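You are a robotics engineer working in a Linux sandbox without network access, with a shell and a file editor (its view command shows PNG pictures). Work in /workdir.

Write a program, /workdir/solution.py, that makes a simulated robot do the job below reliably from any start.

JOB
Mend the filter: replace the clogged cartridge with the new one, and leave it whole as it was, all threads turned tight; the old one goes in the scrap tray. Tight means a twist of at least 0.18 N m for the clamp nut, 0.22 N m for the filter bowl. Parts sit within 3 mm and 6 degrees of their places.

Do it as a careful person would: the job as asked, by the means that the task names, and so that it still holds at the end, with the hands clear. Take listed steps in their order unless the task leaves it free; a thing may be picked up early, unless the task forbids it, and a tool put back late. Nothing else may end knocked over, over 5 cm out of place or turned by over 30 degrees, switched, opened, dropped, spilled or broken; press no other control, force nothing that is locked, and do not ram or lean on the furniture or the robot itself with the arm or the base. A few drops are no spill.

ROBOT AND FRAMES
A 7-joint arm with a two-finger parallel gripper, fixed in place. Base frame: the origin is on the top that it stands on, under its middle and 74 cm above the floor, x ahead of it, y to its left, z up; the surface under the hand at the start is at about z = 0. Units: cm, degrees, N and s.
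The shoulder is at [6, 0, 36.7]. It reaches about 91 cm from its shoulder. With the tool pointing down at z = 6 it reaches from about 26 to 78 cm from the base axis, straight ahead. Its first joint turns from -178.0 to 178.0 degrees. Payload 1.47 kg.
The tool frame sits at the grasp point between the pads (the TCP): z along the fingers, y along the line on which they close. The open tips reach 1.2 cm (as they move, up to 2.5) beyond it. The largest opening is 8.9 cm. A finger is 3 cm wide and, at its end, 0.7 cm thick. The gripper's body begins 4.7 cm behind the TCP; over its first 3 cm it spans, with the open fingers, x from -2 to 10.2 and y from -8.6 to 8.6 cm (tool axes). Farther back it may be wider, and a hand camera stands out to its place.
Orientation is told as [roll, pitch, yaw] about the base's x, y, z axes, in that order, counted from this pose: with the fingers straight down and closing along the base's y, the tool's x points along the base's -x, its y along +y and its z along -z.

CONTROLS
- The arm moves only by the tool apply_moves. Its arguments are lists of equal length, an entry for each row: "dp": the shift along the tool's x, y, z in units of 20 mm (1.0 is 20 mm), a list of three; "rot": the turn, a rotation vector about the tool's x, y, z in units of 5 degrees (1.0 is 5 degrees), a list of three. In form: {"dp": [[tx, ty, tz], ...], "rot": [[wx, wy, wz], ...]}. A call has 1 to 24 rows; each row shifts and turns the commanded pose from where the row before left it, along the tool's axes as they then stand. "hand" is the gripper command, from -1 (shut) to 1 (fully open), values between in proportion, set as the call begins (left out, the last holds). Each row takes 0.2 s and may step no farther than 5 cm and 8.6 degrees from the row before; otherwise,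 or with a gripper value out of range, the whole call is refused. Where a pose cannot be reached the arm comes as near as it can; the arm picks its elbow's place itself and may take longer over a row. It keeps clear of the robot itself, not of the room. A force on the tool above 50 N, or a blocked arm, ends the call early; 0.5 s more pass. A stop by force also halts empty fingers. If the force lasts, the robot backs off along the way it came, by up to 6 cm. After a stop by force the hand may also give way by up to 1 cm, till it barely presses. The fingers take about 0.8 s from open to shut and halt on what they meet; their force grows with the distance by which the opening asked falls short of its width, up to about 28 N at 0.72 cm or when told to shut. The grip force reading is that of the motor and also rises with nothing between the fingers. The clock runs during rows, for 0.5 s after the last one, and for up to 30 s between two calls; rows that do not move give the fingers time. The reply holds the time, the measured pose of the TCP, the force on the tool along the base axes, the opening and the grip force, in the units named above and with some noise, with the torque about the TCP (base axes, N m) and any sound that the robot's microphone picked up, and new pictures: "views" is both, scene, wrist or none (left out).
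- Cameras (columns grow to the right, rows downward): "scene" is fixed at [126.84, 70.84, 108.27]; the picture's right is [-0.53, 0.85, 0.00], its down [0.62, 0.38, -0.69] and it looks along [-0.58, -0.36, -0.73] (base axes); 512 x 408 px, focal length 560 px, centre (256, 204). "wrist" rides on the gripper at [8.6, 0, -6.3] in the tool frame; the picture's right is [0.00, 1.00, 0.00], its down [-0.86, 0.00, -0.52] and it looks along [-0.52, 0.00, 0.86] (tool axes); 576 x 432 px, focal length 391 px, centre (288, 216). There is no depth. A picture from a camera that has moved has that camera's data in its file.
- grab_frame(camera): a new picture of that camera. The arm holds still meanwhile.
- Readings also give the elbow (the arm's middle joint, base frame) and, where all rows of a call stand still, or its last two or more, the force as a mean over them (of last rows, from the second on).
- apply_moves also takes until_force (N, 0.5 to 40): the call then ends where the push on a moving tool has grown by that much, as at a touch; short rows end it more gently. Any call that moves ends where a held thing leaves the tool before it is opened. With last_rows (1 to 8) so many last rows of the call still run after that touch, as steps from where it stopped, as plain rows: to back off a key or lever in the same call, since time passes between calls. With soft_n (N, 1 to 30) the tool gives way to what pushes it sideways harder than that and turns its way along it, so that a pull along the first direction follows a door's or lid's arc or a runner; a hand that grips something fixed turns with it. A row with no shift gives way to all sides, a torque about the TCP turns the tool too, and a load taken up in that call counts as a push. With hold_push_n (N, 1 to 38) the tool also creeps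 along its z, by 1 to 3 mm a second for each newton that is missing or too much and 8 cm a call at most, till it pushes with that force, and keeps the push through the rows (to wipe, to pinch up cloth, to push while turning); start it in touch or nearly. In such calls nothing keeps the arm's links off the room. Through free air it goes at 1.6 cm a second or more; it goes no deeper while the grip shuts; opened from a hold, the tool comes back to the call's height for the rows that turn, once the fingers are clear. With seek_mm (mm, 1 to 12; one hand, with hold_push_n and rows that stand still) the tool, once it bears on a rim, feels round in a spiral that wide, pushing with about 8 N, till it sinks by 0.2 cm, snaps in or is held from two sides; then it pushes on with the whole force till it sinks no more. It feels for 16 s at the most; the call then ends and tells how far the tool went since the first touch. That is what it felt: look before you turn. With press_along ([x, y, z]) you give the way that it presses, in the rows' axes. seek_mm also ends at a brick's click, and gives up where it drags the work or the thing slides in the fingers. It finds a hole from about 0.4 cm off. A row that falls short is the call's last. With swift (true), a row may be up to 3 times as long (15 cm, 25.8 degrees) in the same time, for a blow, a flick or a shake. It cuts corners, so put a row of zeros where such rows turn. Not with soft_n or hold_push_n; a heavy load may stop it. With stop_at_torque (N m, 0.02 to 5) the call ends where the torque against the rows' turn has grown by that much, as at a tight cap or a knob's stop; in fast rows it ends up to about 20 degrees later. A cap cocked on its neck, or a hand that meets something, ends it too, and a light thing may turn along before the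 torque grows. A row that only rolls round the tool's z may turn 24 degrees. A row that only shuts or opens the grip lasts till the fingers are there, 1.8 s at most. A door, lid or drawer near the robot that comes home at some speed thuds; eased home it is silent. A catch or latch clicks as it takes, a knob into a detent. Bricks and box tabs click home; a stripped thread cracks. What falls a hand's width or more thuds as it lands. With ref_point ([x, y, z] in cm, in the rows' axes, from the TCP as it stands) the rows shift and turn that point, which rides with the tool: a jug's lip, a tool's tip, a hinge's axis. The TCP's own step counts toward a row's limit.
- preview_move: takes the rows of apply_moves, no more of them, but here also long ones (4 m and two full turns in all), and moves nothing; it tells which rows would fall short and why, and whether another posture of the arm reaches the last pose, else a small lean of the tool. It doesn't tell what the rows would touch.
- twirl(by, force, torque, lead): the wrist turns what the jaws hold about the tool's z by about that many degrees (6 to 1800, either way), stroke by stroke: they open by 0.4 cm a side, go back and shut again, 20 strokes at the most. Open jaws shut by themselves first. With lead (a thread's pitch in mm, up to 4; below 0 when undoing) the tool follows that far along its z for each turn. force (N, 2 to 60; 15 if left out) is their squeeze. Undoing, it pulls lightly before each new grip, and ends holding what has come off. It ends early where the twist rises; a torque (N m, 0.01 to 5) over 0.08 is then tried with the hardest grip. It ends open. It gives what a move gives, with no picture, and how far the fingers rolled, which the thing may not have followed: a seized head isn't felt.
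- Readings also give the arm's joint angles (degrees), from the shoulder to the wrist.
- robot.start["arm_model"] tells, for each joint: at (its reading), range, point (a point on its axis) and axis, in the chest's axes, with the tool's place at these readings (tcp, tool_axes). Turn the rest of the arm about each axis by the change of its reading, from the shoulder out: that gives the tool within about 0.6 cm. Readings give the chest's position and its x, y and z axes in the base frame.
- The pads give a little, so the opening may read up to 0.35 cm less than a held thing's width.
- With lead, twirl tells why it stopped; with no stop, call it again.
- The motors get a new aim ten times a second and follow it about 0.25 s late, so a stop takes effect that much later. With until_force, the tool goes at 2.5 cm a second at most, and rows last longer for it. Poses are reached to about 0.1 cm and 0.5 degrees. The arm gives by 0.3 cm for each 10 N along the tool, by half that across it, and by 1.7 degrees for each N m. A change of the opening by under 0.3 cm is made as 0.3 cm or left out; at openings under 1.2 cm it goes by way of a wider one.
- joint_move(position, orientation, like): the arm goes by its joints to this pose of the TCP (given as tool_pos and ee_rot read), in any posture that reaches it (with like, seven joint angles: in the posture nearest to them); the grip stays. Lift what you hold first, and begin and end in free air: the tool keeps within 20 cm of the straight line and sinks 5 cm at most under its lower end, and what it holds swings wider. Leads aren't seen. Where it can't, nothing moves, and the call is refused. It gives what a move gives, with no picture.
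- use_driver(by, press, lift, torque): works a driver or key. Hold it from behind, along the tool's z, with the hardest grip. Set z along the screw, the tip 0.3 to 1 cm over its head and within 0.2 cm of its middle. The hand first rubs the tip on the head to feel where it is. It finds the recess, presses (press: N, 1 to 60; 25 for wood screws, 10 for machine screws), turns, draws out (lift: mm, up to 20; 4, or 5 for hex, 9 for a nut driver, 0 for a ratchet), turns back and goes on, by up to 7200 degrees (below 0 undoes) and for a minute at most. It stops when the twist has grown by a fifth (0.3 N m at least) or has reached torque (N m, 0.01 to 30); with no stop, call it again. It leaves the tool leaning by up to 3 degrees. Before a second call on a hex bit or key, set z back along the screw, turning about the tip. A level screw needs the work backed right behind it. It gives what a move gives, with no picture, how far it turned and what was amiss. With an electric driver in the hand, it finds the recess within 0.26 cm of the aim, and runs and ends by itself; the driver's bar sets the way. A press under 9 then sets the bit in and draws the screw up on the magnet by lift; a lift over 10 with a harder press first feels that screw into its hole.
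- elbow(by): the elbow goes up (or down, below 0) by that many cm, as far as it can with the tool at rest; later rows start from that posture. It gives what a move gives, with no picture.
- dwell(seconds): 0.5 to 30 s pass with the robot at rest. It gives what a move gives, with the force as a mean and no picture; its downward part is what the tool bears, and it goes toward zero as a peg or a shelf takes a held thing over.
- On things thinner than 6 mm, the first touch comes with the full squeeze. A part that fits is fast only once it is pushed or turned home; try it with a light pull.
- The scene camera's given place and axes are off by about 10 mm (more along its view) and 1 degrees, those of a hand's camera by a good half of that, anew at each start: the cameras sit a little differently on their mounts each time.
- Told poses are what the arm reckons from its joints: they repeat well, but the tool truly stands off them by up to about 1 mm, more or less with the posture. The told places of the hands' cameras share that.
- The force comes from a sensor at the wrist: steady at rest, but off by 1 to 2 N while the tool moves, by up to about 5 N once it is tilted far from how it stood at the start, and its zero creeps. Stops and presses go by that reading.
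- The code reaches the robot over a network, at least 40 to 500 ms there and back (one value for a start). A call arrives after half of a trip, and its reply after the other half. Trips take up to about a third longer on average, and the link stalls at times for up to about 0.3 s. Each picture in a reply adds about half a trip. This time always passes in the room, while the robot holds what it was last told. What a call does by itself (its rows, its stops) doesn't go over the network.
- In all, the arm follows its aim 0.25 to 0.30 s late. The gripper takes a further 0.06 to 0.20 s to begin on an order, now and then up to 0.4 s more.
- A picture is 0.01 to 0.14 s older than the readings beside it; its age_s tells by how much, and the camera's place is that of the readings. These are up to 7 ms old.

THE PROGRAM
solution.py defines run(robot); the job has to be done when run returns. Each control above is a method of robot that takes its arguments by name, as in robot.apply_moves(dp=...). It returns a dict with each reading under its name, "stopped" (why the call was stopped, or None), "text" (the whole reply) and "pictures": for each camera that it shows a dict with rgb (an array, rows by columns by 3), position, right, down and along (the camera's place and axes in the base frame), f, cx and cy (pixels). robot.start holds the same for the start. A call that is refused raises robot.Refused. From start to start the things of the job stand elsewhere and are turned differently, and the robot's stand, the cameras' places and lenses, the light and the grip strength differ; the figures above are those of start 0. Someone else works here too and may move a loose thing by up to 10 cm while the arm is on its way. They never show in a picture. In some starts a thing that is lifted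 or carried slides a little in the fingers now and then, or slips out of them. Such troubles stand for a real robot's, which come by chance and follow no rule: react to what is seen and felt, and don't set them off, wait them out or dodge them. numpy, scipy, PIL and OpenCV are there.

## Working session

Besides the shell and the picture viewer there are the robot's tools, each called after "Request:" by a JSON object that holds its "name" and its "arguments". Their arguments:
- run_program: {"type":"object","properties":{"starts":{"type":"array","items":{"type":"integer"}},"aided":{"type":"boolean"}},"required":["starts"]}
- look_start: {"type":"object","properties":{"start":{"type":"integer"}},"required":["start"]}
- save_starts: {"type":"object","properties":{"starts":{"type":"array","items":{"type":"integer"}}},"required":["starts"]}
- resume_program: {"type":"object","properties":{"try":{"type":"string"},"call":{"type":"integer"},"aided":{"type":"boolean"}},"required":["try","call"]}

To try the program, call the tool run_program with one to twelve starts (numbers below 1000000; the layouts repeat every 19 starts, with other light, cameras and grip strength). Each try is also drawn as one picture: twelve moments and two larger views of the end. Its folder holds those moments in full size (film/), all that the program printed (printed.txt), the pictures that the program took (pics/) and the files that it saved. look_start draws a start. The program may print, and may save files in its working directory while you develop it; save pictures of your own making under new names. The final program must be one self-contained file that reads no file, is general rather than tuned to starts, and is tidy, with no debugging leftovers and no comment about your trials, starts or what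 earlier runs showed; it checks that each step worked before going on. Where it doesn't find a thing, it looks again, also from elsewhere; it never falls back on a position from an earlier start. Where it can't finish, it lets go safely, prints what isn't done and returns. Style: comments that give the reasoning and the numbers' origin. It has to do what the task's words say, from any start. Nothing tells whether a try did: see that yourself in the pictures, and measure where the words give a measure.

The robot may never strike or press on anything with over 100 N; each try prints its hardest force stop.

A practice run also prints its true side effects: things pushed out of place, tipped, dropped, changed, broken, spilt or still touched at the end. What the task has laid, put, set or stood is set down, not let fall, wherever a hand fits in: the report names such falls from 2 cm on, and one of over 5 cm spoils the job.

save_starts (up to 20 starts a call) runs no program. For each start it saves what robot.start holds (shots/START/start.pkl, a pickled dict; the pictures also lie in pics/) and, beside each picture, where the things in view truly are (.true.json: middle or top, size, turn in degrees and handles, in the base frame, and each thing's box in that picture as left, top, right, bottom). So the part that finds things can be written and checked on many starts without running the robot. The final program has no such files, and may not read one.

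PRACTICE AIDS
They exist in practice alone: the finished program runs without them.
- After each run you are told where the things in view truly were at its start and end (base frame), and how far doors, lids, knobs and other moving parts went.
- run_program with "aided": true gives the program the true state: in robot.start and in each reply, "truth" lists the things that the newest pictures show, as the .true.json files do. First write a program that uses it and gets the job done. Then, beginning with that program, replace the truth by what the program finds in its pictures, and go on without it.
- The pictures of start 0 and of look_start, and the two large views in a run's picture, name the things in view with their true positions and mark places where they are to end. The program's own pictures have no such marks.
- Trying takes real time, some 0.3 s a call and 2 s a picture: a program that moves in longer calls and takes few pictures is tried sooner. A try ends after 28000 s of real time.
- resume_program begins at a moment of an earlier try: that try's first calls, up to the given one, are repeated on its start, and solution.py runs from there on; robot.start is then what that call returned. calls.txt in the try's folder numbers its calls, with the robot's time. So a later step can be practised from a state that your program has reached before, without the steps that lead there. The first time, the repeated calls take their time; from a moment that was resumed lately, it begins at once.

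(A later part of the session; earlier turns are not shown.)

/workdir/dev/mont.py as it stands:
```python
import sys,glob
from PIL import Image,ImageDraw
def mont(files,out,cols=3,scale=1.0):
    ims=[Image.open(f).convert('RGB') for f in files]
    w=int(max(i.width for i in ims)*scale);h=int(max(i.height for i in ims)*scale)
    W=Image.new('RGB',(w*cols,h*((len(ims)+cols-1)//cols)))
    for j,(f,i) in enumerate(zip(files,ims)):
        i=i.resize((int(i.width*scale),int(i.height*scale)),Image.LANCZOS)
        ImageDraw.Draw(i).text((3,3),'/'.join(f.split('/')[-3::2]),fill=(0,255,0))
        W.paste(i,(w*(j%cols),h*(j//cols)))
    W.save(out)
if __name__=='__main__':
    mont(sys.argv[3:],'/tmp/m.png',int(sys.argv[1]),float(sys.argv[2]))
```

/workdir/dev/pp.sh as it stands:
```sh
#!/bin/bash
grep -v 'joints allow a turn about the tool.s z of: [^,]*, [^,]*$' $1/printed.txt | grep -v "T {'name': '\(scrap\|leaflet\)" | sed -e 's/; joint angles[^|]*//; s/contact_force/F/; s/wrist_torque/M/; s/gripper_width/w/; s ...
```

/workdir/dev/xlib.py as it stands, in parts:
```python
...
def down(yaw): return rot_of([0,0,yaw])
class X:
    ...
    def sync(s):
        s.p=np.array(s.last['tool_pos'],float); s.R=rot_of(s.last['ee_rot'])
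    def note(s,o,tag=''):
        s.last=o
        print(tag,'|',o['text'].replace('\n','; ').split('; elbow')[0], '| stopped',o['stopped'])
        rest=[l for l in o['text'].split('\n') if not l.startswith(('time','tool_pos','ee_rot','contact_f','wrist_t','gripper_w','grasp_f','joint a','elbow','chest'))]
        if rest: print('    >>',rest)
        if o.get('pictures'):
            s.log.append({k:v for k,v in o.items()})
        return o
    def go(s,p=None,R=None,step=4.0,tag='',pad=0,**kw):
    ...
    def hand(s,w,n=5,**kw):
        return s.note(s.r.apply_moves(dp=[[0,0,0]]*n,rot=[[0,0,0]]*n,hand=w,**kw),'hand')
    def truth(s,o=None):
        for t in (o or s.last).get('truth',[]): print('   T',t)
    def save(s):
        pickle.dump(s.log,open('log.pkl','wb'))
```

```bash
cd /workdir; cat > dev/e8.py <<'EOF'
def run(robot):
    x=X(robot)
    c=np.array([55,29.5])
    x.go([*c,13.9],down(20))
    x.hand(-1)
    def tz(d,n):
        for i in range(n):
            o=robot.apply_moves(dp=[[0,0,0]]*3,rot=[[0,0,d/5],[0,0,0],[0,0,0]],views='wrist' if i==n-1 else 'none')
            print(d,o['ee_rot'],o['wrist_torque'],o['gripper_width'],o['stopped'],[l for l in o['text'].split('\n') if 'sound' in l or 'hear' in l])
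        print([t for t in o['truth'] if 'nut' in t['name']])
    tz(2,20)
    tz(-3,30)
    x.save()
EOF
cat dev/xlib.py dev/e8.py > solution.py
```

```text
(no output)
```

Request:
{"name": "resume_program", "arguments": {"try": "008_start0", "call": 131, "aided": true}}

```text
start 0: the program ran to its end; ended at 747 s after 52 calls; force stops 0; side effects: sf nut is still touched; picture: runs/009_start0/film.png
truly, at the start (base frame, cm): new cartridge middle [73.0, 33.3, 1.2], turned 83.0 degrees; filter bowl middle [55.0, 29.5, 8.4], turned 180.0 degrees; scrap top [21.7, 28.1, 0.4], turned -176.0 degrees; scrap tray middle [21.7, 28.1, 1.1], turned -176.0 degrees
truly, at the end (base frame, cm): new cartridge middle [55.1, 29.5, 5.6], turned 82.0 degrees; carbon cartridge middle [55.0, 29.6, 7.9], turned 179.0 degrees; mineral cartridge middle [55.0, 29.6, 10.2], turned -175.0 degrees; clamp nut middle [55.0, 29.5, 12.0], turned 8.0 degrees; filter bowl middle [42.2, 40.5, 5.0], turned 47.0 degrees; clogged cartridge middle [24.1, 27.9, 1.6], turned 180.0 degrees; scrap top [21.8, 28.1, 0.4], turned -177.0 degrees; leaflet middle [63.1, -1.5, 13.3], turned 162.0 degrees; scrap tray middle [21.8, 28.1, 1.1], turned -177.0 degrees
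67 None []
2 [0.2, 0.2, 2.4] [0.19, 0.0, 0.23] 2.73 None []
2 [0.1, 0.3, 0.5] [0.13, 0.18, 0.22] 2.73 None []
2 [0.1, 0.2, -1.4] [0.09, 0.05, 0.28] 2.73 None []
2 [0.3, 0.5, -3.5] [-0.08, 0.21, 0.37] 2.73 None []
2 [0.4, 0.1, -5.0] [0.02, 0.18, 0.36] 2.73 None []
2 [0.4, 0.0, -5.2] [-0.07, 0.22, 0.25] 2.73 None []
2 [0.3, 0.0, -5.2] [0.17, 0.0, 0.09] 2.73 None []
2 [0.3, 0.0, -5.2] [0.35, -0.05, 0.09] 2.73 None []
2 [0.3, 0.0, -5.3] [-0.19, 0.19, 0.22] 2.73 None []
2 [0.3, 0.0, -5.3] [0.29, -0.09, 0.04] 2.73 None []
2 [0.4, 0.0, -5.2] [0.25, -0.01, -0.03] 2.73 None []
2 [0.4, 0.0, -5.3] [0.2, -0.11, 0.17] 2.73 None []
[{'name': 'clamp nut', 'centre': [55.0, 29.5, 12.0], 'size': [2.8, 2.8, 1.4], 'yaw': -76.0, 'tilt': 0, 'foot_top_z': [11.3, 12.7]}]
-3 [0.3, 0.0, -2.9] [0.12, -0.1, -0.12] 2.73 None []
-3 [0.5, 0.0, -0.1] [-0.06, -0.02, -0.22] 2.67 None []
-3 [0.5, 0.0, 3.2] [-0.08, -0.06, -0.29] 2.73 None []
-3 [0.5, 0.0, 6.1] [0.07, 0.14, -0.2] 2.73 None []
-3 [0.5, -0.1, 9.2] [-0.2, -0.09, -0.11] 2.73 None []
-3 [0.5, -0.2, 12.1] [0.03, -0.06, -0.22] 2.73 None []
-3 [0.5, -0.2, 15.2] [-0.02, -0.02, -0.16] 2.73 None []
-3 [0.5, -0.3, 18.3] [0.1, 0.14, -0.15] 2.73 None []
-3 [0.5, -0.3, 21.4] [0.18, 0.23, -0.07] 2.73 None []
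-3 [0.4, -0.3, 24.3] [0.11, 0.19, -0.06] 2.73 None []
-3 [0.4, -0.3, 27.5] [0.02, 0.11, 0.0] 2.73 None []
-3 [0.5, -0.4, 30.4] [-0.17, 0.08, -0.01] 2.73 None []
-3 [0.5, -0.4, 33.1] [0.21, 0.15, -0.03] 2.73 None []
-3 [0.4, -0.5, 36.4] [0.15, 0.12, -0.04] 2.73 None []
-3 [0.4, -0.3, 39.4] [-0.01, 0.03, -0.03] 2.73 None []
-3 [0.4, -0.4, 42.1] [0.09, 0.13, -0.03] 2.73 None []
-3 [0.4, -0.4, 45.2] [-0.12, 0.2, 0.05] 2.73 None []
-3 [0.3, -0.5, 48.5] [0.07, 0.25, -0.01] 2.73 None []
-3 [0.3, -0.5, 51.4] [-0.15, 0.07, 0.05] 2.73 None []
-3 [0.3, -0.5, 54.2] [0.2, 0.23, -0.01] 2.73 None []
-3 [0.3, -0.4, 57.3] [0.08, 0.21, 0.02] 2.73 None []
-3 [0.2, -0.4, 60.6] [0.1, 0.26, -0.01] 2.73 None []
-3 [0.2, -0.4, 63.2] [0.1, 0.12, -0.03] 2.73 None []
-3 [0.3, -0.5, 66.5] [-0.17, 0.06, 0.02] 2.73 None []
-3 [0.2, -0.3, 69.4] [0.09, 0.23, -0.01] 2.73 None []
-3 [0.3, -0.3, 72.5] [-0.11, 0.07, 0.0] 2.73 None []
-3 [0.3, -0.3, 75.4] [-0.04, 0.19, -0.01] 2.73 None []
-3 [0.2, -0.3, 78.3] [-0.16, 0.06, 0.01] 2.73 None []
-3 [0.2, -0.2, 81.5] [0.12, 0.25, 0.0] 2.73 None []
-3 [0.2, -0.3, 84.5] [0.04, 0.19, -0.03] 2.73 None []
[{'name': 'clamp nut', 'centre': [55.0, 29.5, 12.0], 'size': [2.8, 2.8, 1.4], 'yaw': 8.0, 'tilt': 0, 'foot_top_z': [11.3, 12.7]}]
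```

```bash
cd /workdir; dev/pp.sh runs/009_start0 | cut -c1-200
```

```text
 | time: 680.8; p: [54.95, 29.47, 13.96]; ee_rot: [-0.2, -0.1, 20.1]; F: [-0.1, 0.2, -0.1]; M: [-0.02, 0.0, 0.0]; w: 4.25; gf: 0.0
hand | time: 682.9; p: [54.95, 29.55, 13.99]; ee_rot: [-0.1, -0.1, 19.8]; F: [-1.6, 2.1, 0.6]; mean force: [-0.87, 1.66, 0.15]; M: [0.05, 0.18, -0.11]; w: 2.76; gf: 27.9
2 [0.1, 0.0, 18.0] [0.04, 0.05, 0.13] 2.76 None []
2 [0.3, 0.1, 16.1] [0.06, 0.04, 0.1] 2.76 None []
2 [0.1, 0.0, 14.3] [0.04, 0.05, 0.16] 2.73 None []
2 [0.2, 0.0, 12.4] [0.02, 0.16, 0.17] 2.73 None []
2 [0.1, 0.0, 10.3] [0.17, 0.23, 0.16] 2.73 None []
2 [0.3, 0.1, 8.6] [0.04, 0.08, 0.22] 2.73 None []
2 [0.1, 0.0, 6.4] [-0.06, 0.1, 0.32] 2.73 None []
2 [0.1, 0.0, 4.3] [0.15, -0.01, 0.26] 2.67 None []
2 [0.2, 0.2, 2.4] [0.19, 0.0, 0.23] 2.73 None []
2 [0.1, 0.3, 0.5] [0.13, 0.18, 0.22] 2.73 None []
2 [0.1, 0.2, -1.4] [0.09, 0.05, 0.28] 2.73 None []
2 [0.3, 0.5, -3.5] [-0.08, 0.21, 0.37] 2.73 None []
2 [0.4, 0.1, -5.0] [0.02, 0.18, 0.36] 2.73 None []
2 [0.4, 0.0, -5.2] [-0.07, 0.22, 0.25] 2.73 None []
2 [0.3, 0.0, -5.2] [0.17, 0.0, 0.09] 2.73 None []
2 [0.3, 0.0, -5.2] [0.35, -0.05, 0.09] 2.73 None []
2 [0.3, 0.0, -5.3] [-0.19, 0.19, 0.22] 2.73 None []
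2 [0.3, 0.0, -5.3] [0.29, -0.09, 0.04] 2.73 None []
2 [0.4, 0.0, -5.2] [0.25, -0.01, -0.03] 2.73 None []
2 [0.4, 0.0, -5.3] [0.2, -0.11, 0.17] 2.73 None []
[{'name': 'clamp nut', 'centre': [55.0, 29.5, 12.0], 'yaw': -76.0, 'tilt': 0, 'foot_top_z': [11.3, 12.7]}]
-3 [0.3, 0.0, -2.9] [0.12, -0.1, -0.12] 2.73 None []
-3 [0.5, 0.0, -0.1] [-0.06, -0.02, -0.22] 2.67 None []
-3 [0.5, 0.0, 3.2] [-0.08, -0.06, -0.29] 2.73 None []
-3 [0.5, 0.0, 6.1] [0.07, 0.14, -0.2] 2.73 None []
-3 [0.5, -0.1, 9.2] [-0.2, -0.09, -0.11] 2.73 None []
-3 [0.5, -0.2, 12.1] [0.03, -0.06, -0.22] 2.73 None []
-3 [0.5, -0.2, 15.2] [-0.02, -0.02, -0.16] 2.73 None []
-3 [0.5, -0.3, 18.3] [0.1, 0.14, -0.15] 2.73 None []
-3 [0.5, -0.3, 21.4] [0.18, 0.23, -0.07] 2.73 None []
-3 [0.4, -0.3, 24.3] [0.11, 0.19, -0.06] 2.73 None []
-3 [0.4, -0.3, 27.5] [0.02, 0.11, 0.0] 2.73 None []
-3 [0.5, -0.4, 30.4] [-0.17, 0.08, -0.01] 2.73 None []
-3 [0.5, -0.4, 33.1] [0.21, 0.15, -0.03] 2.73 None []
-3 [0.4, -0.5, 36.4] [0.15, 0.12, -0.04] 2.73 None []
-3 [0.4, -0.3, 39.4] [-0.01, 0.03, -0.03] 2.73 None []
-3 [0.4, -0.4, 42.1] [0.09, 0.13, -0.03] 2.73 None []
-3 [0.4, -0.4, 45.2] [-0.12, 0.2, 0.05] 2.73 None []
-3 [0.3, -0.5, 48.5] [0.07, 0.25, -0.01] 2.73 None []
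-3 [0.3, -0.5, 51.4] [-0.15, 0.07, 0.05] 2.73 None []
-3 [0.3, -0.5, 54.2] [0.2, 0.23, -0.01] 2.73 None []
-3 [0.3, -0.4, 57.3] [0.08, 0.21, 0.02] 2.73 None []
-3 [0.2, -0.4, 60.6] [0.1, 0.26, -0.01] 2.73 None []
-3 [0.2, -0.4, 63.2] [0.1, 0.12, -0.03] 2.73 None []
-3 [0.3, -0.5, 66.5] [-0.17, 0.06, 0.02] 2.73 None []
-3 [0.2, -0.3, 69.4] [0.09, 0.23, -0.01] 2.73 None []
-3 [0.3, -0.3, 72.5] [-0.11, 0.07, 0.0] 2.73 None []
-3 [0.3, -0.3, 75.4] [-0.04, 0.19, -0.01] 2.73 None []
-3 [0.2, -0.3, 78.3] [-0.16, 0.06, 0.01] 2.73 None []
-3 [0.2, -0.2, 81.5] [0.12, 0.25, 0.0] 2.73 None []
-3 [0.2, -0.3, 84.5] [0.04, 0.19, -0.03] 2.73 None []
[{'name': 'clamp nut', 'centre': [55.0, 29.5, 12.0], 'yaw': 8.0, 'tilt': 0, 'foot_top_z': [11.3, 12.7]}]
```

```bash
cd /workdir; cat > dev/e9.py <<'EOF'
def run(robot):
    x=X(robot)
    c=np.array([55,29.5])
    x.go([*c,13.9],down(100))
    for tq in (0.2,0.25,0.3,0.3,0.35,0.4,0.5,0.6,0.8,1.0):
        o=x.note(robot.twirl(by=180,force=20,lead=1.25,torque=tq),'twirl %.2f'%tq); x.sync()
        x.go(views='wrist'); x.truth()
EOF
cat dev/xlib.py dev/e9.py > solution.py
```

```text
(no output)
```

Request:
{"name": "resume_program", "arguments": {"try": "008_start0", "call": 131, "aided": true}}

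```text
start 0: the program ran to its end; ended at 841 s after 21 calls; force stops 0; side effects: none; picture: runs/010_start0/film.png
truly, at the start (base frame, cm): new cartridge middle [73.0, 33.3, 1.2], turned 83.0 degrees; filter bowl middle [55.0, 29.5, 8.4], turned 180.0 degrees; scrap top [21.7, 28.1, 0.4], turned -176.0 degrees; scrap tray middle [21.7, 28.1, 1.1], turned -176.0 degrees
truly, at the end (base frame, cm): new cartridge middle [55.1, 29.5, 5.5], turned 82.0 degrees; carbon cartridge middle [55.0, 29.6, 7.8], turned 179.0 degrees; mineral cartridge middle [55.0, 29.6, 10.1], turned -175.0 degrees; clamp nut middle [55.0, 29.5, 12.0], turned -126.0 degrees; filter bowl middle [42.2, 40.5, 5.0], turned 47.0 degrees; clogged cartridge middle [24.1, 27.9, 1.6], turned 180.0 degrees; scrap top [21.8, 28.1, 0.4], turned -177.0 degrees; leaflet middle [63.1, -1.5, 13.3], turned 162.0 degrees; scrap tray middle [21.8, 28.1, 1.1], turned -177.0 degrees
7.0, 'tilt': 0, 'foot_top_z': [0.0, 9.9]}
   T {'name': 'clogged cartridge', 'centre': [24.1, 27.9, 1.6], 'size': [4.2, 4.2, 2.3], 'yaw': 180.0, 'tilt': 0, 'foot_top_z': [0.4, 2.7]}
   T {'name': 'scrap', 'top': [21.8, 28.1, 0.4], 'size': [12.4, 10.4], 'yaw': -177.0}
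   T {'name': 'leaflet', 'centre': [63.1, -1.5, 13.3], 'size': [42.0, 19.3, 26.5], 'yaw': 162.0, 'tilt': 0, 'foot_top_z': [0.0, 26.5]}
   T {'name': 'scrap tray', 'centre': [21.8, 28.1, 1.1], 'size': [13.0, 11.0, 2.2], 'yaw': -177.0, 'tilt': 0, 'foot_top_z': [0.0, 2.2]}
twirl 1.00 | time: 840.1; tool_pos: [55.09, 29.47, 13.91]; ee_rot: [0.0, 0.2, 78.5]; contact_force: [0.4, 0.2, -0.1]; mean force: [-0.17, 0.26, -0.3]; wrist_torque: [-0.01, 0.08, -0.01]; gripper_width: 4.15; grasp_force: 0.1; joint angles: [45.2, 34.8, -16.0, 102.8, 12.8, 44.4, 124.2] | stopped None
    >> ['mean force: [-0.17, 0.26, -0.3]', 'fingers rolled: 180.0', 'strokes: 2']
 | time: 840.9; tool_pos: [55.09, 29.47, 13.91]; ee_rot: [0.0, 0.2, 78.5]; contact_force: [0.1, 0.5, -0.4]; mean force: [0.37, 0.33, -0.22]; wrist_torque: [-0.05, 0.02, -0.01]; gripper_width: 4.15; grasp_force: 0.1; joint angles: [45.2, 34.8, -16.0, 102.8, 12.8, 44.4, 124.2] | stopped None
    >> ['mean force: [0.37, 0.33, -0.22]', "joints allow a turn about the tool's z of: [70.0, -340.0]"]
   T {'name': 'new cartridge', 'centre': [55.1, 29.5, 5.5], 'size': [4.2, 4.2, 2.3], 'yaw': 82.0, 'tilt': 0, 'foot_top_z': [4.4, 6.7]}
   T {'name': 'carbon cartridge', 'centre': [55.0, 29.6, 7.8], 'size': [4.2, 4.2, 2.3], 'yaw': 179.0, 'tilt': 0, 'foot_top_z': [6.7, 9.0]}
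   T {'name': 'mineral cartridge', 'centre': [55.0, 29.6, 10.1], 'size': [4.2, 4.2, 2.3], 'yaw': -175.0, 'tilt': 0, 'foot_top_z': [9.0, 11.3]}
   T {'name': 'clamp nut', 'centre': [55.0, 29.5, 12.0], 'size': [2.8, 2.8, 1.4], 'yaw': -126.0, 'tilt': 0, 'foot_top_z': [11.3, 12.7]}
   T {'name': 'filter bowl', 'centre': [42.2, 40.5, 5.0], 'size': [5.8, 5.8, 9.9], 'yaw': 47.0, 'tilt': 0, 'foot_top_z': [0.0, 9.9]}
   T {'name': 'clogged cartridge', 'centre': [24.1, 27.9, 1.6], 'size': [4.2, 4.2, 2.3], 'yaw': 180.0, 'tilt': 0, 'foot_top_z': [0.4, 2.7]}
   T {'name': 'scrap', 'top': [21.8, 28.1, 0.4], 'size': [12.4, 10.4], 'yaw': -177.0}
   T {'name': 'leaflet', 'centre': [63.1, -1.5, 13.3], 'size': [42.0, 19.3, 26.5], 'yaw': 162.0, 'tilt': 0, 'foot_top_z': [0.0, 26.5]}
   T {'name': 'scrap tray', 'centre': [21.8, 28.1, 1.1], 'size': [13.0, 11.0, 2.2], 'yaw': -177.0, 'tilt': 0, 'foot_top_z': [0.0, 2.2]}
```

```bash
cd /workdir; dev/pp.sh runs/010_start0 | grep -v "cartr\|bowl\|^ | time" | cut -c1-260 | sed 's/; F: .*gf/ gf/'
```

```text
twirl 0.20 | time: 692.0; p: [55.02, 29.56, 13.87]; ee_rot: [0.0, 0.2, 97.5] gf: 0.0| stopped the twist at the wrist rose to the torque asked for
    >> ['mean force: [0.14, 0.32, -0.06]', 'fingers rolled: 1.0', 'strokes: 2', 'stopped: the twist at the wrist rose to the torque asked for']
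   T {'name': 'clamp nut', 'centre': [55.0, 29.5, 12.0], 'yaw': -67.0, 'tilt': 0, 'foot_top_z': [11.3, 12.7]}
twirl 0.25 | time: 704.9; p: [55.02, 29.57, 13.86]; ee_rot: [-0.1, 0.0, 90.4] gf: 0.0| stopped the twist at the wrist rose to the torque asked for
    >> ['mean force: [0.06, 0.67, 0.09]', 'fingers rolled: 1.0', 'strokes: 2', 'stopped: the twist at the wrist rose to the torque asked for']
   T {'name': 'clamp nut', 'centre': [55.0, 29.5, 12.0], 'yaw': -74.0, 'tilt': 0, 'foot_top_z': [11.3, 12.7]}
twirl 0.30 | time: 717.9; p: [55.02, 29.59, 13.85]; ee_rot: [-0.1, -0.1, 80.6] gf: 0.2| stopped the twist at the wrist rose to the torque asked for
    >> ['mean force: [0.28, 0.62, 0.14]', 'fingers rolled: 1.0', 'strokes: 2', 'stopped: the twist at the wrist rose to the torque asked for']
   T {'name': 'clamp nut', 'centre': [55.0, 29.5, 12.0], 'yaw': -84.0, 'tilt': 0, 'foot_top_z': [11.3, 12.7]}
twirl 0.30 | time: 730.5; p: [55.05, 29.64, 13.87]; ee_rot: [-0.2, -0.1, 80.1] gf: 0.1| stopped the twist at the wrist rose to the torque asked for
    >> ['mean force: [0.38, 0.16, 0.02]', 'fingers rolled: 1.0', 'strokes: 2', 'stopped: the twist at the wrist rose to the torque asked for']
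   T {'name': 'clamp nut', 'centre': [55.0, 29.5, 12.0], 'yaw': -84.0, 'tilt': 0, 'foot_top_z': [11.3, 12.7]}
twirl 0.35 | time: 743.2; p: [55.06, 29.68, 13.87]; ee_rot: [-0.1, -0.2, 76.4] gf: 0.1| stopped the twist at the wrist rose to the torque asked for
    >> ['mean force: [0.27, 0.36, -0.05]', 'fingers rolled: 1.0', 'strokes: 2', 'stopped: the twist at the wrist rose to the torque asked for']
   T {'name': 'clamp nut', 'centre': [55.0, 29.5, 12.0], 'yaw': -88.0, 'tilt': 0, 'foot_top_z': [11.3, 12.7]}
twirl 0.40 | time: 762.5; p: [55.1, 29.42, 13.89]; ee_rot: [-0.1, 0.0, 76.8] gf: 0.1
    >> ['mean force: [-0.2, 0.41, -0.01]', 'fingers rolled: 180.0', 'strokes: 2']
   T {'name': 'clamp nut', 'centre': [55.0, 29.5, 12.0], 'yaw': -98.0, 'tilt': 0, 'foot_top_z': [11.3, 12.7]}
twirl 0.50 | time: 781.8; p: [55.05, 29.53, 13.93]; ee_rot: [0.0, 0.0, 77.0] gf: 0.0
    >> ['mean force: [0.28, 0.26, -0.68]', 'fingers rolled: 180.0', 'strokes: 2']
   T {'name': 'clamp nut', 'centre': [55.0, 29.5, 12.0], 'yaw': -98.0, 'tilt': 0, 'foot_top_z': [11.3, 12.7]}
twirl 0.60 | time: 801.6; p: [55.04, 29.41, 13.94]; ee_rot: [-0.2, -0.1, 77.8] gf: 0.0
    >> ['mean force: [-0.1, 0.43, -0.49]', 'fingers rolled: 180.0', 'strokes: 2']
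   T {'name': 'clamp nut', 'centre': [55.0, 29.5, 12.0], 'yaw': -116.0, 'tilt': 0, 'foot_top_z': [11.3, 12.7]}
twirl 0.80 | time: 821.5; p: [55.08, 29.83, 13.87]; ee_rot: [0.1, 0.1, 78.2] gf: 0.0
    >> ['mean force: [0.51, 0.18, -0.13]', 'fingers rolled: 180.0', 'strokes: 2']
   T {'name': 'clamp nut', 'centre': [55.0, 29.5, 12.0], 'yaw': -124.0, 'tilt': 0, 'foot_top_z': [11.3, 12.7]}
twirl 1.00 | time: 840.1; p: [55.09, 29.47, 13.91]; ee_rot: [0.0, 0.2, 78.5] gf: 0.1
    >> ['mean force: [-0.17, 0.26, -0.3]', 'fingers rolled: 180.0', 'strokes: 2']
   T {'name': 'clamp nut', 'centre': [55.0, 29.5, 12.0], 'yaw': -126.0, 'tilt': 0, 'foot_top_z': [11.3, 12.7]}
```

```bash
cd /workdir; cat > dev/e10.py <<'EOF'
def run(robot):
    x=X(robot)
    c=np.array([55,29.5])
    x.go([*c,20],down(73))
    x.go([*c,20],down(-10))
    Y=down(-90)
    x.go([*c,20],Y,hand=1)
    src=(42.2,40.5)
    x.go([*src,20],Y,views='wrist')
    x.go([*src,14],Y,views='wrist')
    x.go([*src,8.8],Y)
    x.hand(-1,views='wrist')
    x.go([*src,23],Y)
    q=c+[0.15,0]
    x.go([*q,23],Y,views='wrist')
    o=x.go([*q,14.0],Y,until_force=5,step=0.5,tag='INS',views='wrist'); x.truth()
    o=x.go([*q,12.0],Y,until_force=5,step=0.25,tag='INS',views='wrist'); x.truth()
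    x.note(robot.apply_moves(dp=[[0,0,0]]*3,rot=[[0,0,0]]*3,hold_push_n=5,views='wrist'),'PUSH'); x.sync(); x.truth()
    for i in range(5):
        o=x.note(robot.twirl(by=1800,force=30,lead=2,torque=0.3),'twirl'); x.sync()
        x.go(views='wrist'); x.truth()
        if o['stopped']: break
    for tq in (0.22,0.3,0.35,0.4,0.4,0.5,0.6,0.8):
        o=x.note(robot.twirl(by=120,force=30,lead=2,torque=tq),'twirl %.2f'%tq); x.sync()
        x.go(views='wrist'); x.truth()
    x.save()
EOF
cat dev/xlib.py dev/e10.py > solution.py
```

```text
(no output)
```

Request:
{"name": "resume_program", "arguments": {"try": "008_start0", "call": 131, "aided": true}}

```text
start 0: the program ran to its end; ended at 730 s after 30 calls; force stops 0; side effects: none; picture: runs/011_start0/film.png
truly, at the start (base frame, cm): new cartridge middle [73.0, 33.3, 1.2], turned 83.0 degrees; filter bowl middle [55.0, 29.5, 8.4], turned 180.0 degrees; scrap top [21.7, 28.1, 0.4], turned -176.0 degrees; scrap tray middle [21.7, 28.1, 1.1], turned -176.0 degrees
truly, at the end (base frame, cm): new cartridge middle [55.1, 29.5, 5.5], turned 82.0 degrees; carbon cartridge middle [55.0, 29.6, 7.8], turned 179.0 degrees; mineral cartridge middle [55.0, 29.6, 10.1], turned -175.0 degrees; clamp nut middle [55.0, 29.5, 12.0], turned -64.0 degrees; filter bowl middle [42.2, 40.5, 5.0], turned 47.0 degrees; clogged cartridge middle [24.1, 27.9, 1.6], turned 180.0 degrees; scrap top [21.8, 28.1, 0.4], turned -177.0 degrees; leaflet middle [63.1, -1.5, 13.3], turned 162.0 degrees; scrap tray middle [21.8, 28.1, 1.1], turned -177.0 degrees
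artridge', 'centre': [24.1, 27.9, 1.6], 'size': [4.2, 4.2, 2.3], 'yaw': 180.0, 'tilt': 0, 'foot_top_z': [0.4, 2.7]}
   T {'name': 'scrap', 'top': [21.8, 28.1, 0.4], 'size': [12.4, 10.4], 'yaw': -177.0}
   T {'name': 'leaflet', 'centre': [63.1, -1.5, 13.3], 'size': [42.0, 19.3, 26.5], 'yaw': 162.0, 'tilt': 0, 'foot_top_z': [0.0, 26.5]}
   T {'name': 'scrap tray', 'centre': [21.8, 28.1, 1.1], 'size': [13.0, 11.0, 2.2], 'yaw': -177.0, 'tilt': 0, 'foot_top_z': [0.0, 2.2]}
twirl 0.80 | time: 728.8; tool_pos: [54.88, 29.59, 19.72]; ee_rot: [0.0, 0.0, -4.7]; contact_force: [0.6, 0.6, 0.2]; mean force: [0.49, 0.61, 0.33]; wrist_torque: [-0.07, 0.1, 0.0]; gripper_width: 0.0; grasp_force: 22.4; joint angles: [86.6, 89.5, -100.6, 96.1, 88.4, 100.5, 175.0] | stopped the jaws are shut, and hold nothing
    >> ['mean force: [0.49, 0.61, 0.33]', 'fingers rolled: 0.0', 'strokes: 0', 'stopped: the jaws are shut, and hold nothing']
 | time: 729.7; tool_pos: [54.88, 29.59, 19.72]; ee_rot: [0.0, 0.0, -4.7]; contact_force: [0.4, 0.5, 0.3]; mean force: [0.51, 0.54, 0.31]; wrist_torque: [-0.05, 0.07, 0.0]; gripper_width: 0.0; grasp_force: 22.7; joint angles: [86.6, 89.5, -100.6, 96.1, 88.4, 100.5, 175.0] | stopped None
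    >> ['mean force: [0.51, 0.54, 0.31]', "joints allow a turn about the tool's z of: [0.0, -350.0]"]
   T {'name': 'new cartridge', 'centre': [55.1, 29.5, 5.5], 'size': [4.2, 4.2, 2.3], 'yaw': 82.0, 'tilt': 0, 'foot_top_z': [4.4, 6.7]}
   T {'name': 'carbon cartridge', 'centre': [55.0, 29.6, 7.8], 'size': [4.2, 4.2, 2.3], 'yaw': 179.0, 'tilt': 0, 'foot_top_z': [6.7, 9.0]}
   T {'name': 'mineral cartridge', 'centre': [55.0, 29.6, 10.1], 'size': [4.2, 4.2, 2.3], 'yaw': -175.0, 'tilt': 0, 'foot_top_z': [9.0, 11.3]}
   T {'name': 'clamp nut', 'centre': [55.0, 29.5, 12.0], 'size': [2.8, 2.8, 1.4], 'yaw': -64.0, 'tilt': 0, 'foot_top_z': [11.3, 12.7]}
   T {'name': 'filter bowl', 'centre': [42.2, 40.5, 5.0], 'size': [5.8, 5.8, 9.9], 'yaw': 47.0, 'tilt': 0, 'foot_top_z': [0.0, 9.9]}
   T {'name': 'clogged cartridge', 'centre': [24.1, 27.9, 1.6], 'size': [4.2, 4.2, 2.3], 'yaw': 180.0, 'tilt': 0, 'foot_top_z': [0.4, 2.7]}
   T {'name': 'scrap', 'top': [21.8, 28.1, 0.4], 'size': [12.4, 10.4], 'yaw': -177.0}
   T {'name': 'leaflet', 'centre': [63.1, -1.5, 13.3], 'size': [42.0, 19.3, 26.5], 'yaw': 162.0, 'tilt': 0, 'foot_top_z': [0.0, 26.5]}
   T {'name': 'scrap tray', 'centre': [21.8, 28.1, 1.1], 'size': [13.0, 11.0, 2.2], 'yaw': -177.0, 'tilt': 0, 'foot_top_z': [0.0, 2.2]}
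```

```bash
cd /workdir; dev/pp.sh runs/011_start0 | grep -v "cartr\|nut\|^ | time" | cut -c1-260 | sed 's/; M: .*gf/ gf/; s/.mean force: [^]]*]., //'
```

```text
hand | time: 692.3; p: [42.85, 17.82, 8.76]; ee_rot: [0.0, 0.0, -5.2]; F: [-0.2, 0.5, 0.1]; mean force: [0.19, 0.47, -0.22] gf: 22.6
INS | time: 697.0; p: [54.94, 29.65, 22.4]; ee_rot: [0.1, 0.0, -4.7]; F: [0.1, 0.6, -0.1] gf: 23.2
   T {'name': 'filter bowl', 'centre': [42.2, 40.5, 5.0], 'yaw': 47.0, 'tilt': 0, 'foot_top_z': [0.0, 9.9]}
INS | time: 699.4; p: [54.94, 29.68, 20.38]; ee_rot: [0.0, 0.0, -4.7]; F: [-0.2, 0.7, -0.2] gf: 22.3
   T {'name': 'filter bowl', 'centre': [42.2, 40.5, 5.0], 'yaw': 47.0, 'tilt': 0, 'foot_top_z': [0.0, 9.9]}
PUSH | time: 700.7; p: [54.96, 29.65, 19.7]; ee_rot: [0.0, 0.0, -4.7]; F: [0.1, 0.4, 0.3]; mean force: [0.06, 0.48, 0.1] gf: 23.3
   T {'name': 'filter bowl', 'centre': [42.2, 40.5, 5.0], 'yaw': 47.0, 'tilt': 0, 'foot_top_z': [0.0, 9.9]}
twirl | time: 703.0; p: [54.96, 29.66, 19.72]; ee_rot: [0.0, 0.0, -4.7]; F: [0.3, 0.2, 0.2]; mean force: [0.2, 0.2, 0.17] gf: 23.1| stopped the jaws are shut, and hold nothing
    >> ['fingers rolled: 0.0', 'strokes: 0', 'stopped: the jaws are shut, and hold nothing']
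   T {'name': 'filter bowl', 'centre': [42.2, 40.5, 5.0], 'yaw': 47.0, 'tilt': 0, 'foot_top_z': [0.0, 9.9]}
twirl 0.22 | time: 706.9; p: [54.88, 29.59, 19.72]; ee_rot: [0.0, 0.0, -4.7]; F: [0.4, 0.6, 0.6]; mean force: [0.42, 0.51, 0.27] gf: 22.4| stopped the jaws are shut, and hold nothing
    >> ['fingers rolled: 0.0', 'strokes: 0', 'stopped: the jaws are shut, and hold nothing']
   T {'name': 'filter bowl', 'centre': [42.2, 40.5, 5.0], 'yaw': 47.0, 'tilt': 0, 'foot_top_z': [0.0, 9.9]}
twirl 0.30 | time: 710.0; p: [54.88, 29.59, 19.72]; ee_rot: [0.0, 0.0, -4.7]; F: [0.5, 0.4, 0.3]; mean force: [0.43, 0.51, 0.31] gf: 22.5| stopped the jaws are shut, and hold nothing
    >> ['fingers rolled: 0.0', 'strokes: 0', 'stopped: the jaws are shut, and hold nothing']
   T {'name': 'filter bowl', 'centre': [42.2, 40.5, 5.0], 'yaw': 47.0, 'tilt': 0, 'foot_top_z': [0.0, 9.9]}
twirl 0.35 | time: 713.1; p: [54.88, 29.59, 19.72]; ee_rot: [0.0, 0.0, -4.7]; F: [0.6, 0.5, 0.4]; mean force: [0.46, 0.56, 0.31] gf: 22.5| stopped the jaws are shut, and hold nothing
    >> ['fingers rolled: 0.0', 'strokes: 0', 'stopped: the jaws are shut, and hold nothing']
   T {'name': 'filter bowl', 'centre': [42.2, 40.5, 5.0], 'yaw': 47.0, 'tilt': 0, 'foot_top_z': [0.0, 9.9]}
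twirl 0.40 | time: 716.3; p: [54.88, 29.59, 19.72]; ee_rot: [0.0, 0.0, -4.7]; F: [0.6, 0.9, 0.4]; mean force: [0.48, 0.61, 0.31] gf: 22.6| stopped the jaws are shut, and hold nothing
    >> ['fingers rolled: 0.0', 'strokes: 0', 'stopped: the jaws are shut, and hold nothing']
   T {'name': 'filter bowl', 'centre': [42.2, 40.5, 5.0], 'yaw': 47.0, 'tilt': 0, 'foot_top_z': [0.0, 9.9]}
twirl 0.40 | time: 719.4; p: [54.88, 29.59, 19.72]; ee_rot: [0.0, 0.0, -4.7]; F: [0.7, 0.6, 0.0]; mean force: [0.5, 0.65, 0.31] gf: 22.9| stopped the jaws are shut, and hold nothing
    >> ['fingers rolled: 0.0', 'strokes: 0', 'stopped: the jaws are shut, and hold nothing']
   T {'name': 'filter bowl', 'centre': [42.2, 40.5, 5.0], 'yaw': 47.0, 'tilt': 0, 'foot_top_z': [0.0, 9.9]}
twirl 0.50 | time: 722.5; p: [54.88, 29.59, 19.72]; ee_rot: [0.0, 0.0, -4.7]; F: [0.4, 0.7, 0.2]; mean force: [0.51, 0.63, 0.29] gf: 22.7| stopped the jaws are shut, and hold nothing
    >> ['fingers rolled: 0.0', 'strokes: 0', 'stopped: the jaws are shut, and hold nothing']
   T {'name': 'filter bowl', 'centre': [42.2, 40.5, 5.0], 'yaw': 47.0, 'tilt': 0, 'foot_top_z': [0.0, 9.9]}
twirl 0.60 | time: 725.7; p: [54.88, 29.59, 19.72]; ee_rot: [0.0, 0.0, -4.7]; F: [0.3, 0.6, 0.2]; mean force: [0.55, 0.59, 0.3] gf: 22.1| stopped the jaws are shut, and hold nothing
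    >> ['fingers rolled: 0.0', 'strokes: 0', 'stopped: the jaws are shut, and hold nothing']
   T {'name': 'filter bowl', 'centre': [42.2, 40.5, 5.0], 'yaw': 47.0, 'tilt': 0, 'foot_top_z': [0.0, 9.9]}
twirl 0.80 | time: 728.8; p: [54.88, 29.59, 19.72]; ee_rot: [0.0, 0.0, -4.7]; F: [0.6, 0.6, 0.2]; mean force: [0.49, 0.61, 0.33] gf: 22.4| stopped the jaws are shut, and hold nothing
    >> ['fingers rolled: 0.0', 'strokes: 0', 'stopped: the jaws are shut, and hold nothing']
   T {'name': 'filter bowl', 'centre': [42.2, 40.5, 5.0], 'yaw': 47.0, 'tilt': 0, 'foot_top_z': [0.0, 9.9]}
```

```bash
cd /workdir; sed -i 's/x.go(\[\*c,20\],down(-10))/x.go([*c,20],down(170))/' dev/e10.py; cat dev/xlib.py dev/e10.py > solution.py
```

```text
(no output)
```

Request:
{"name": "resume_program", "arguments": {"try": "008_start0", "call": 131, "aided": true}}

```text
start 0: the program ran to its end; ended at 735 s after 30 calls; force stops 0; side effects: sf bowl on the floor; sf nut is still touched; picture: runs/012_start0/film.png
truly, at the start (base frame, cm): new cartridge middle [73.0, 33.3, 1.2], turned 83.0 degrees; filter bowl middle [55.0, 29.5, 8.4], turned 180.0 degrees; scrap top [21.7, 28.1, 0.4], turned -176.0 degrees; scrap tray middle [21.7, 28.1, 1.1], turned -176.0 degrees
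truly, at the end (base frame, cm): new cartridge middle [55.1, 29.5, 5.5], turned 82.0 degrees; carbon cartridge middle [55.0, 29.6, 7.8], turned 179.0 degrees; mineral cartridge middle [55.0, 29.6, 10.1], turned -175.0 degrees; clamp nut middle [55.0, 29.5, 12.0], turned -64.0 degrees; clogged cartridge middle [24.1, 27.9, 1.6], turned 180.0 degrees; scrap top [21.8, 28.1, 0.4], turned -177.0 degrees; leaflet middle [63.1, -1.5, 13.3], turned 162.0 degrees; scrap tray middle [21.8, 28.1, 1.1], turned -177.0 degrees
 'centre': [24.1, 27.9, 1.6], 'size': [4.2, 4.2, 2.3], 'yaw': 180.0, 'tilt': 0, 'foot_top_z': [0.4, 2.7]}
   T {'name': 'scrap', 'top': [21.8, 28.1, 0.4], 'size': [12.4, 10.4], 'yaw': -177.0}
   T {'name': 'leaflet', 'centre': [63.1, -1.5, 13.3], 'size': [42.0, 19.3, 26.5], 'yaw': 162.0, 'tilt': 0, 'foot_top_z': [0.0, 26.5]}
   T {'name': 'scrap tray', 'centre': [21.8, 28.1, 1.1], 'size': [13.0, 11.0, 2.2], 'yaw': -177.0, 'tilt': 0, 'foot_top_z': [0.0, 2.2]}
twirl 0.80 | time: 733.5; tool_pos: [55.09, 29.55, 14.04]; ee_rot: [0.0, -0.2, -90.2]; contact_force: [0.6, 0.2, 0.9]; mean force: [0.52, 0.2, 1.18]; wrist_torque: [-0.01, 0.1, 0.0]; gripper_width: 3.69; grasp_force: 10.0; joint angles: [19.8, 34.2, 12.7, 102.9, -10.4, 44.1, -52.0] | stopped the jaws are shut, and hold nothing
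    >> ['mean force: [0.52, 0.2, 1.18]', 'fingers rolled: 0.0', 'strokes: 0', 'stopped: the jaws are shut, and hold nothing']
 | time: 734.4; tool_pos: [55.09, 29.55, 14.04]; ee_rot: [0.0, -0.2, -90.2]; contact_force: [0.6, 0.2, 1.3]; mean force: [0.64, 0.11, 1.25]; wrist_torque: [-0.01, 0.09, 0.0]; gripper_width: 3.69; grasp_force: 8.7; joint angles: [19.8, 34.2, 12.7, 102.9, -10.4, 44.1, -51.9] | stopped None
    >> ['mean force: [0.64, 0.11, 1.25]', "joints allow a turn about the tool's z of: [270.0, -150.0]"]
   T {'name': 'new cartridge', 'centre': [55.1, 29.5, 5.5], 'size': [4.2, 4.2, 2.3], 'yaw': 82.0, 'tilt': 0, 'foot_top_z': [4.4, 6.7]}
   T {'name': 'carbon cartridge', 'centre': [55.0, 29.6, 7.8], 'size': [4.2, 4.2, 2.3], 'yaw': 179.0, 'tilt': 0, 'foot_top_z': [6.7, 9.0]}
   T {'name': 'mineral cartridge', 'centre': [55.0, 29.6, 10.1], 'size': [4.2, 4.2, 2.3], 'yaw': -175.0, 'tilt': 0, 'foot_top_z': [9.0, 11.3]}
   T {'name': 'clamp nut', 'centre': [55.0, 29.5, 12.0], 'size': [2.8, 2.8, 1.4], 'yaw': -64.0, 'tilt': 0, 'foot_top_z': [11.3, 12.7]}
   T {'name': 'filter bowl', 'centre': [38.3, 86.1, -71.1], 'size': [5.8, 5.8, 9.9], 'yaw': 15.0, 'tilt': 90, 'foot_top_z': [-74.7, -67.5]}
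   T {'name': 'clogged cartridge', 'centre': [24.1, 27.9, 1.6], 'size': [4.2, 4.2, 2.3], 'yaw': 180.0, 'tilt': 0, 'foot_top_z': [0.4, 2.7]}
   T {'name': 'scrap', 'top': [21.8, 28.1, 0.4], 'size': [12.4, 10.4], 'yaw': -177.0}
   T {'name': 'leaflet', 'centre': [63.1, -1.5, 13.3], 'size': [42.0, 19.3, 26.5], 'yaw': 162.0, 'tilt': 0, 'foot_top_z': [0.0, 26.5]}
   T {'name': 'scrap tray', 'centre': [21.8, 28.1, 1.1], 'size': [13.0, 11.0, 2.2], 'yaw': -177.0, 'tilt': 0, 'foot_top_z': [0.0, 2.2]}
```

```bash
cd /workdir; dev/pp.sh runs/012_start0 | grep -v "cartr\|nut\|^ | time" | cut -c1-260 | sed 's/; F: .*gf/ gf/; s/.mean force: [^]]*]., //; s/the twist at the wrist rose to the torque asked for/TORQUE/'
```

```text
hand | time: 694.5; p: [42.63, 40.81, 9.52]; ee_rot: [0.3, 0.3, -90.1] gf: 15.8
    >> [, 'heard: thud', 'stopped in row 4: the held thing left the tool; the commanded pose is now the measured one']
    >> [, 'heard: thud, thud']
INS | time: 703.4; p: [55.14, 29.52, 14.41]; ee_rot: [0.0, -0.1, -90.0] gf: 11.2| stopped stopped in row 18: the force on the tool changed by as much as was asked; the commanded pose now lies on the row's li
    >> [, "stopped in row 18: the force on the tool changed by as much as was asked; the commanded pose now lies on the row's line, as far along as the tool got"]
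   T {'name': 'filter bowl', 'centre': [38.3, 86.1, -71.1], 'yaw': 15.0, 'tilt': 90, 'foot_top_z': [-74.7, -67.5]}
INS | time: 704.9; p: [55.06, 29.49, 14.31]; ee_rot: [0.3, 0.0, -90.2] gf: 10.9| stopped stopped in row 4: the force on the tool changed by as much as was asked; the commanded pose now lies on the row's line
    >> [, "stopped in row 4: the force on the tool changed by as much as was asked; the commanded pose now lies on the row's line, as far along as the tool got"]
   T {'name': 'filter bowl', 'centre': [38.3, 86.1, -71.1], 'yaw': 15.0, 'tilt': 90, 'foot_top_z': [-74.7, -67.5]}
PUSH | time: 706.2; p: [55.19, 29.53, 14.1]; ee_rot: [0.1, -0.1, -90.3] gf: 9.8
   T {'name': 'filter bowl', 'centre': [38.3, 86.1, -71.1], 'yaw': 15.0, 'tilt': 90, 'foot_top_z': [-74.7, -67.5]}
twirl | time: 708.5; p: [55.06, 29.55, 14.02]; ee_rot: [0.0, -0.2, -90.2] gf: 9.7| stopped the jaws are shut, and hold nothing
    >> ['fingers rolled: 0.0', 'strokes: 0', 'stopped: the jaws are shut, and hold nothing']
   T {'name': 'filter bowl', 'centre': [38.3, 86.1, -71.1], 'yaw': 15.0, 'tilt': 90, 'foot_top_z': [-74.7, -67.5]}
twirl 0.22 | time: 711.6; p: [55.09, 29.55, 14.04]; ee_rot: [0.0, -0.2, -90.2] gf: 9.9| stopped the jaws are shut, and hold nothing
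    >> ['fingers rolled: 0.0', 'strokes: 0', 'stopped: the jaws are shut, and hold nothing']
   T {'name': 'filter bowl', 'centre': [38.3, 86.1, -71.1], 'yaw': 15.0, 'tilt': 90, 'foot_top_z': [-74.7, -67.5]}
twirl 0.30 | time: 714.7; p: [55.08, 29.55, 14.04]; ee_rot: [0.0, -0.2, -90.2] gf: 9.0| stopped the jaws are shut, and hold nothing
    >> ['fingers rolled: 0.0', 'strokes: 0', 'stopped: the jaws are shut, and hold nothing']
   T {'name': 'filter bowl', 'centre': [38.3, 86.1, -71.1], 'yaw': 15.0, 'tilt': 90, 'foot_top_z': [-74.7, -67.5]}
twirl 0.35 | time: 717.9; p: [55.08, 29.55, 14.04]; ee_rot: [0.0, -0.2, -90.2] gf: 9.6| stopped the jaws are shut, and hold nothing
    >> ['fingers rolled: 0.0', 'strokes: 0', 'stopped: the jaws are shut, and hold nothing']
   T {'name': 'filter bowl', 'centre': [38.3, 86.1, -71.1], 'yaw': 15.0, 'tilt': 90, 'foot_top_z': [-74.7, -67.5]}
twirl 0.40 | time: 721.0; p: [55.09, 29.55, 14.04]; ee_rot: [0.0, -0.2, -90.2] gf: 9.4| stopped the jaws are shut, and hold nothing
    >> ['fingers rolled: 0.0', 'strokes: 0', 'stopped: the jaws are shut, and hold nothing']
   T {'name': 'filter bowl', 'centre': [38.3, 86.1, -71.1], 'yaw': 15.0, 'tilt': 90, 'foot_top_z': [-74.7, -67.5]}
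twirl 0.40 | time: 724.1; p: [55.09, 29.55, 14.04]; ee_rot: [0.0, -0.2, -90.2] gf: 9.0| stopped the jaws are shut, and hold nothing
    >> ['fingers rolled: 0.0', 'strokes: 0', 'stopped: the jaws are shut, and hold nothing']
   T {'name': 'filter bowl', 'centre': [38.3, 86.1, -71.1], 'yaw': 15.0, 'tilt': 90, 'foot_top_z': [-74.7, -67.5]}
twirl 0.50 | time: 727.3; p: [55.08, 29.55, 14.03]; ee_rot: [0.0, -0.2, -90.2] gf: 9.7| stopped the jaws are shut, and hold nothing
    >> ['fingers rolled: 0.0', 'strokes: 0', 'stopped: the jaws are shut, and hold nothing']
   T {'name': 'filter bowl', 'centre': [38.3, 86.1, -71.1], 'yaw': 15.0, 'tilt': 90, 'foot_top_z': [-74.7, -67.5]}
twirl 0.60 | time: 730.4; p: [55.08, 29.55, 14.04]; ee_rot: [0.0, -0.2, -90.2] gf: 9.8| stopped the jaws are shut, and hold nothing
    >> ['fingers rolled: 0.0', 'strokes: 0', 'stopped: the jaws are shut, and hold nothing']
   T {'name': 'filter bowl', 'centre': [38.3, 86.1, -71.1], 'yaw': 15.0, 'tilt': 90, 'foot_top_z': [-74.7, -67.5]}
twirl 0.80 | time: 733.5; p: [55.09, 29.55, 14.04]; ee_rot: [0.0, -0.2, -90.2] gf: 10.0| stopped the jaws are shut, and hold nothing
    >> ['fingers rolled: 0.0', 'strokes: 0', 'stopped: the jaws are shut, and hold nothing']
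   T {'name': 'filter bowl', 'centre': [38.3, 86.1, -71.1], 'yaw': 15.0, 'tilt': 90, 'foot_top_z': [-74.7, -67.5]}
```

```bash
cd /workdir; dev/pp.sh runs/012_start0 | grep -v "  T " | head -16 | cut -c1-260;  python3 dev/mont.py 4 0.7 $(ls runs/012_start0/pics/*wrist.png | head -5)
```

```text
 | time: 679.8; p: [54.98, 29.52, 20.03]; ee_rot: [-0.2, 0.1, 72.9]; F: [0.2, 0.3, 0.0]; M: [-0.02, 0.06, 0.0]; w: 4.25; gf: 0.2
 | time: 683.2; p: [55.02, 29.48, 19.98]; ee_rot: [-0.1, 0.0, 170.0]; F: [0.2, 0.4, 0.2]; M: [-0.04, 0.05, 0.0]; w: 4.25; gf: 0.0
 | time: 686.5; p: [54.99, 29.5, 19.96]; ee_rot: [0.0, -0.1, -89.9]; F: [0.0, 0.1, 0.0]; M: [0.0, 0.01, 0.0]; w: 8.87; gf: 0.0
 | time: 689.0; p: [42.27, 40.49, 19.97]; ee_rot: [-0.1, -0.1, -90.1]; F: [0.0, 0.4, -0.1]; M: [-0.04, 0.0, 0.0]; w: 8.87; gf: 0.1
 | time: 690.9; p: [42.27, 40.51, 13.97]; ee_rot: [-0.1, -0.1, -90.1]; F: [0.1, 0.5, -0.1]; M: [-0.05, 0.02, 0.0]; w: 8.87; gf: 0.2
 | time: 692.1; p: [42.51, 41.07, 10.1]; ee_rot: [-0.5, 0.4, -90.0]; F: [-0.2, 0.5, 19.3]; M: [0.0, 0.71, 0.04]; w: 8.56; gf: 0.1
hand | time: 694.5; p: [42.63, 40.81, 9.52]; ee_rot: [0.3, 0.3, -90.1]; F: [3.0, 0.7, 10.1]; mean force: [1.65, 0.78, 11.79]; M: [-0.07, 0.2, 0.0]; w: 3.97; gf: 15.8
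 | time: 696.2; p: [42.18, 40.55, 23.01]; ee_rot: [0.0, -0.1, -90.0]; F: [0.1, 0.3, -0.1]; M: [-0.03, 0.04, 0.0]; w: 3.53; gf: 14.9| stopped stopped in row 4: the held thing left the tool; the commanded pose is now the measured one
    >> [, 'heard: thud', 'stopped in row 4: the held thing left the tool; the commanded pose is now the measured one']
 | time: 698.7; p: [55.09, 29.52, 23.0]; ee_rot: [0.1, -0.1, -90.0]; F: [0.0, 0.4, 0.1]; M: [-0.04, 0.0, 0.0]; w: 3.63; gf: 12.6
    >> [, 'heard: thud, thud']
INS | time: 703.4; p: [55.14, 29.52, 14.41]; ee_rot: [0.0, -0.1, -90.0]; F: [0.3, 0.1, -0.1]; M: [0.01, 0.06, 0.0]; w: 3.69; gf: 11.2| stopped stopped in row 18: the force on the tool changed by as much as was asked; the commanded pose now lies on the row's li
    >> [, "stopped in row 18: the force on the tool changed by as much as was asked; the commanded pose now lies on the row's line, as far along as the tool got"]
INS | time: 704.9; p: [55.06, 29.49, 14.31]; ee_rot: [0.3, 0.0, -90.2]; F: [-0.3, 0.7, 0.1]; M: [-0.09, 0.0, 0.0]; w: 3.69; gf: 10.9| stopped stopped in row 4: the force on the tool changed by as much as was asked; the commanded pose now lies on the row's line
    >> [, "stopped in row 4: the force on the tool changed by as much as was asked; the commanded pose now lies on the row's line, as far along as the tool got"]
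PUSH | time: 706.2; p: [55.19, 29.53, 14.1]; ee_rot: [0.1, -0.1, -90.3]; F: [1.8, -0.4, 3.0]; mean force: [1.4, 0.09, 2.09]; M: [0.01, 0.05, -0.02]; w: 3.69; gf: 9.8
```

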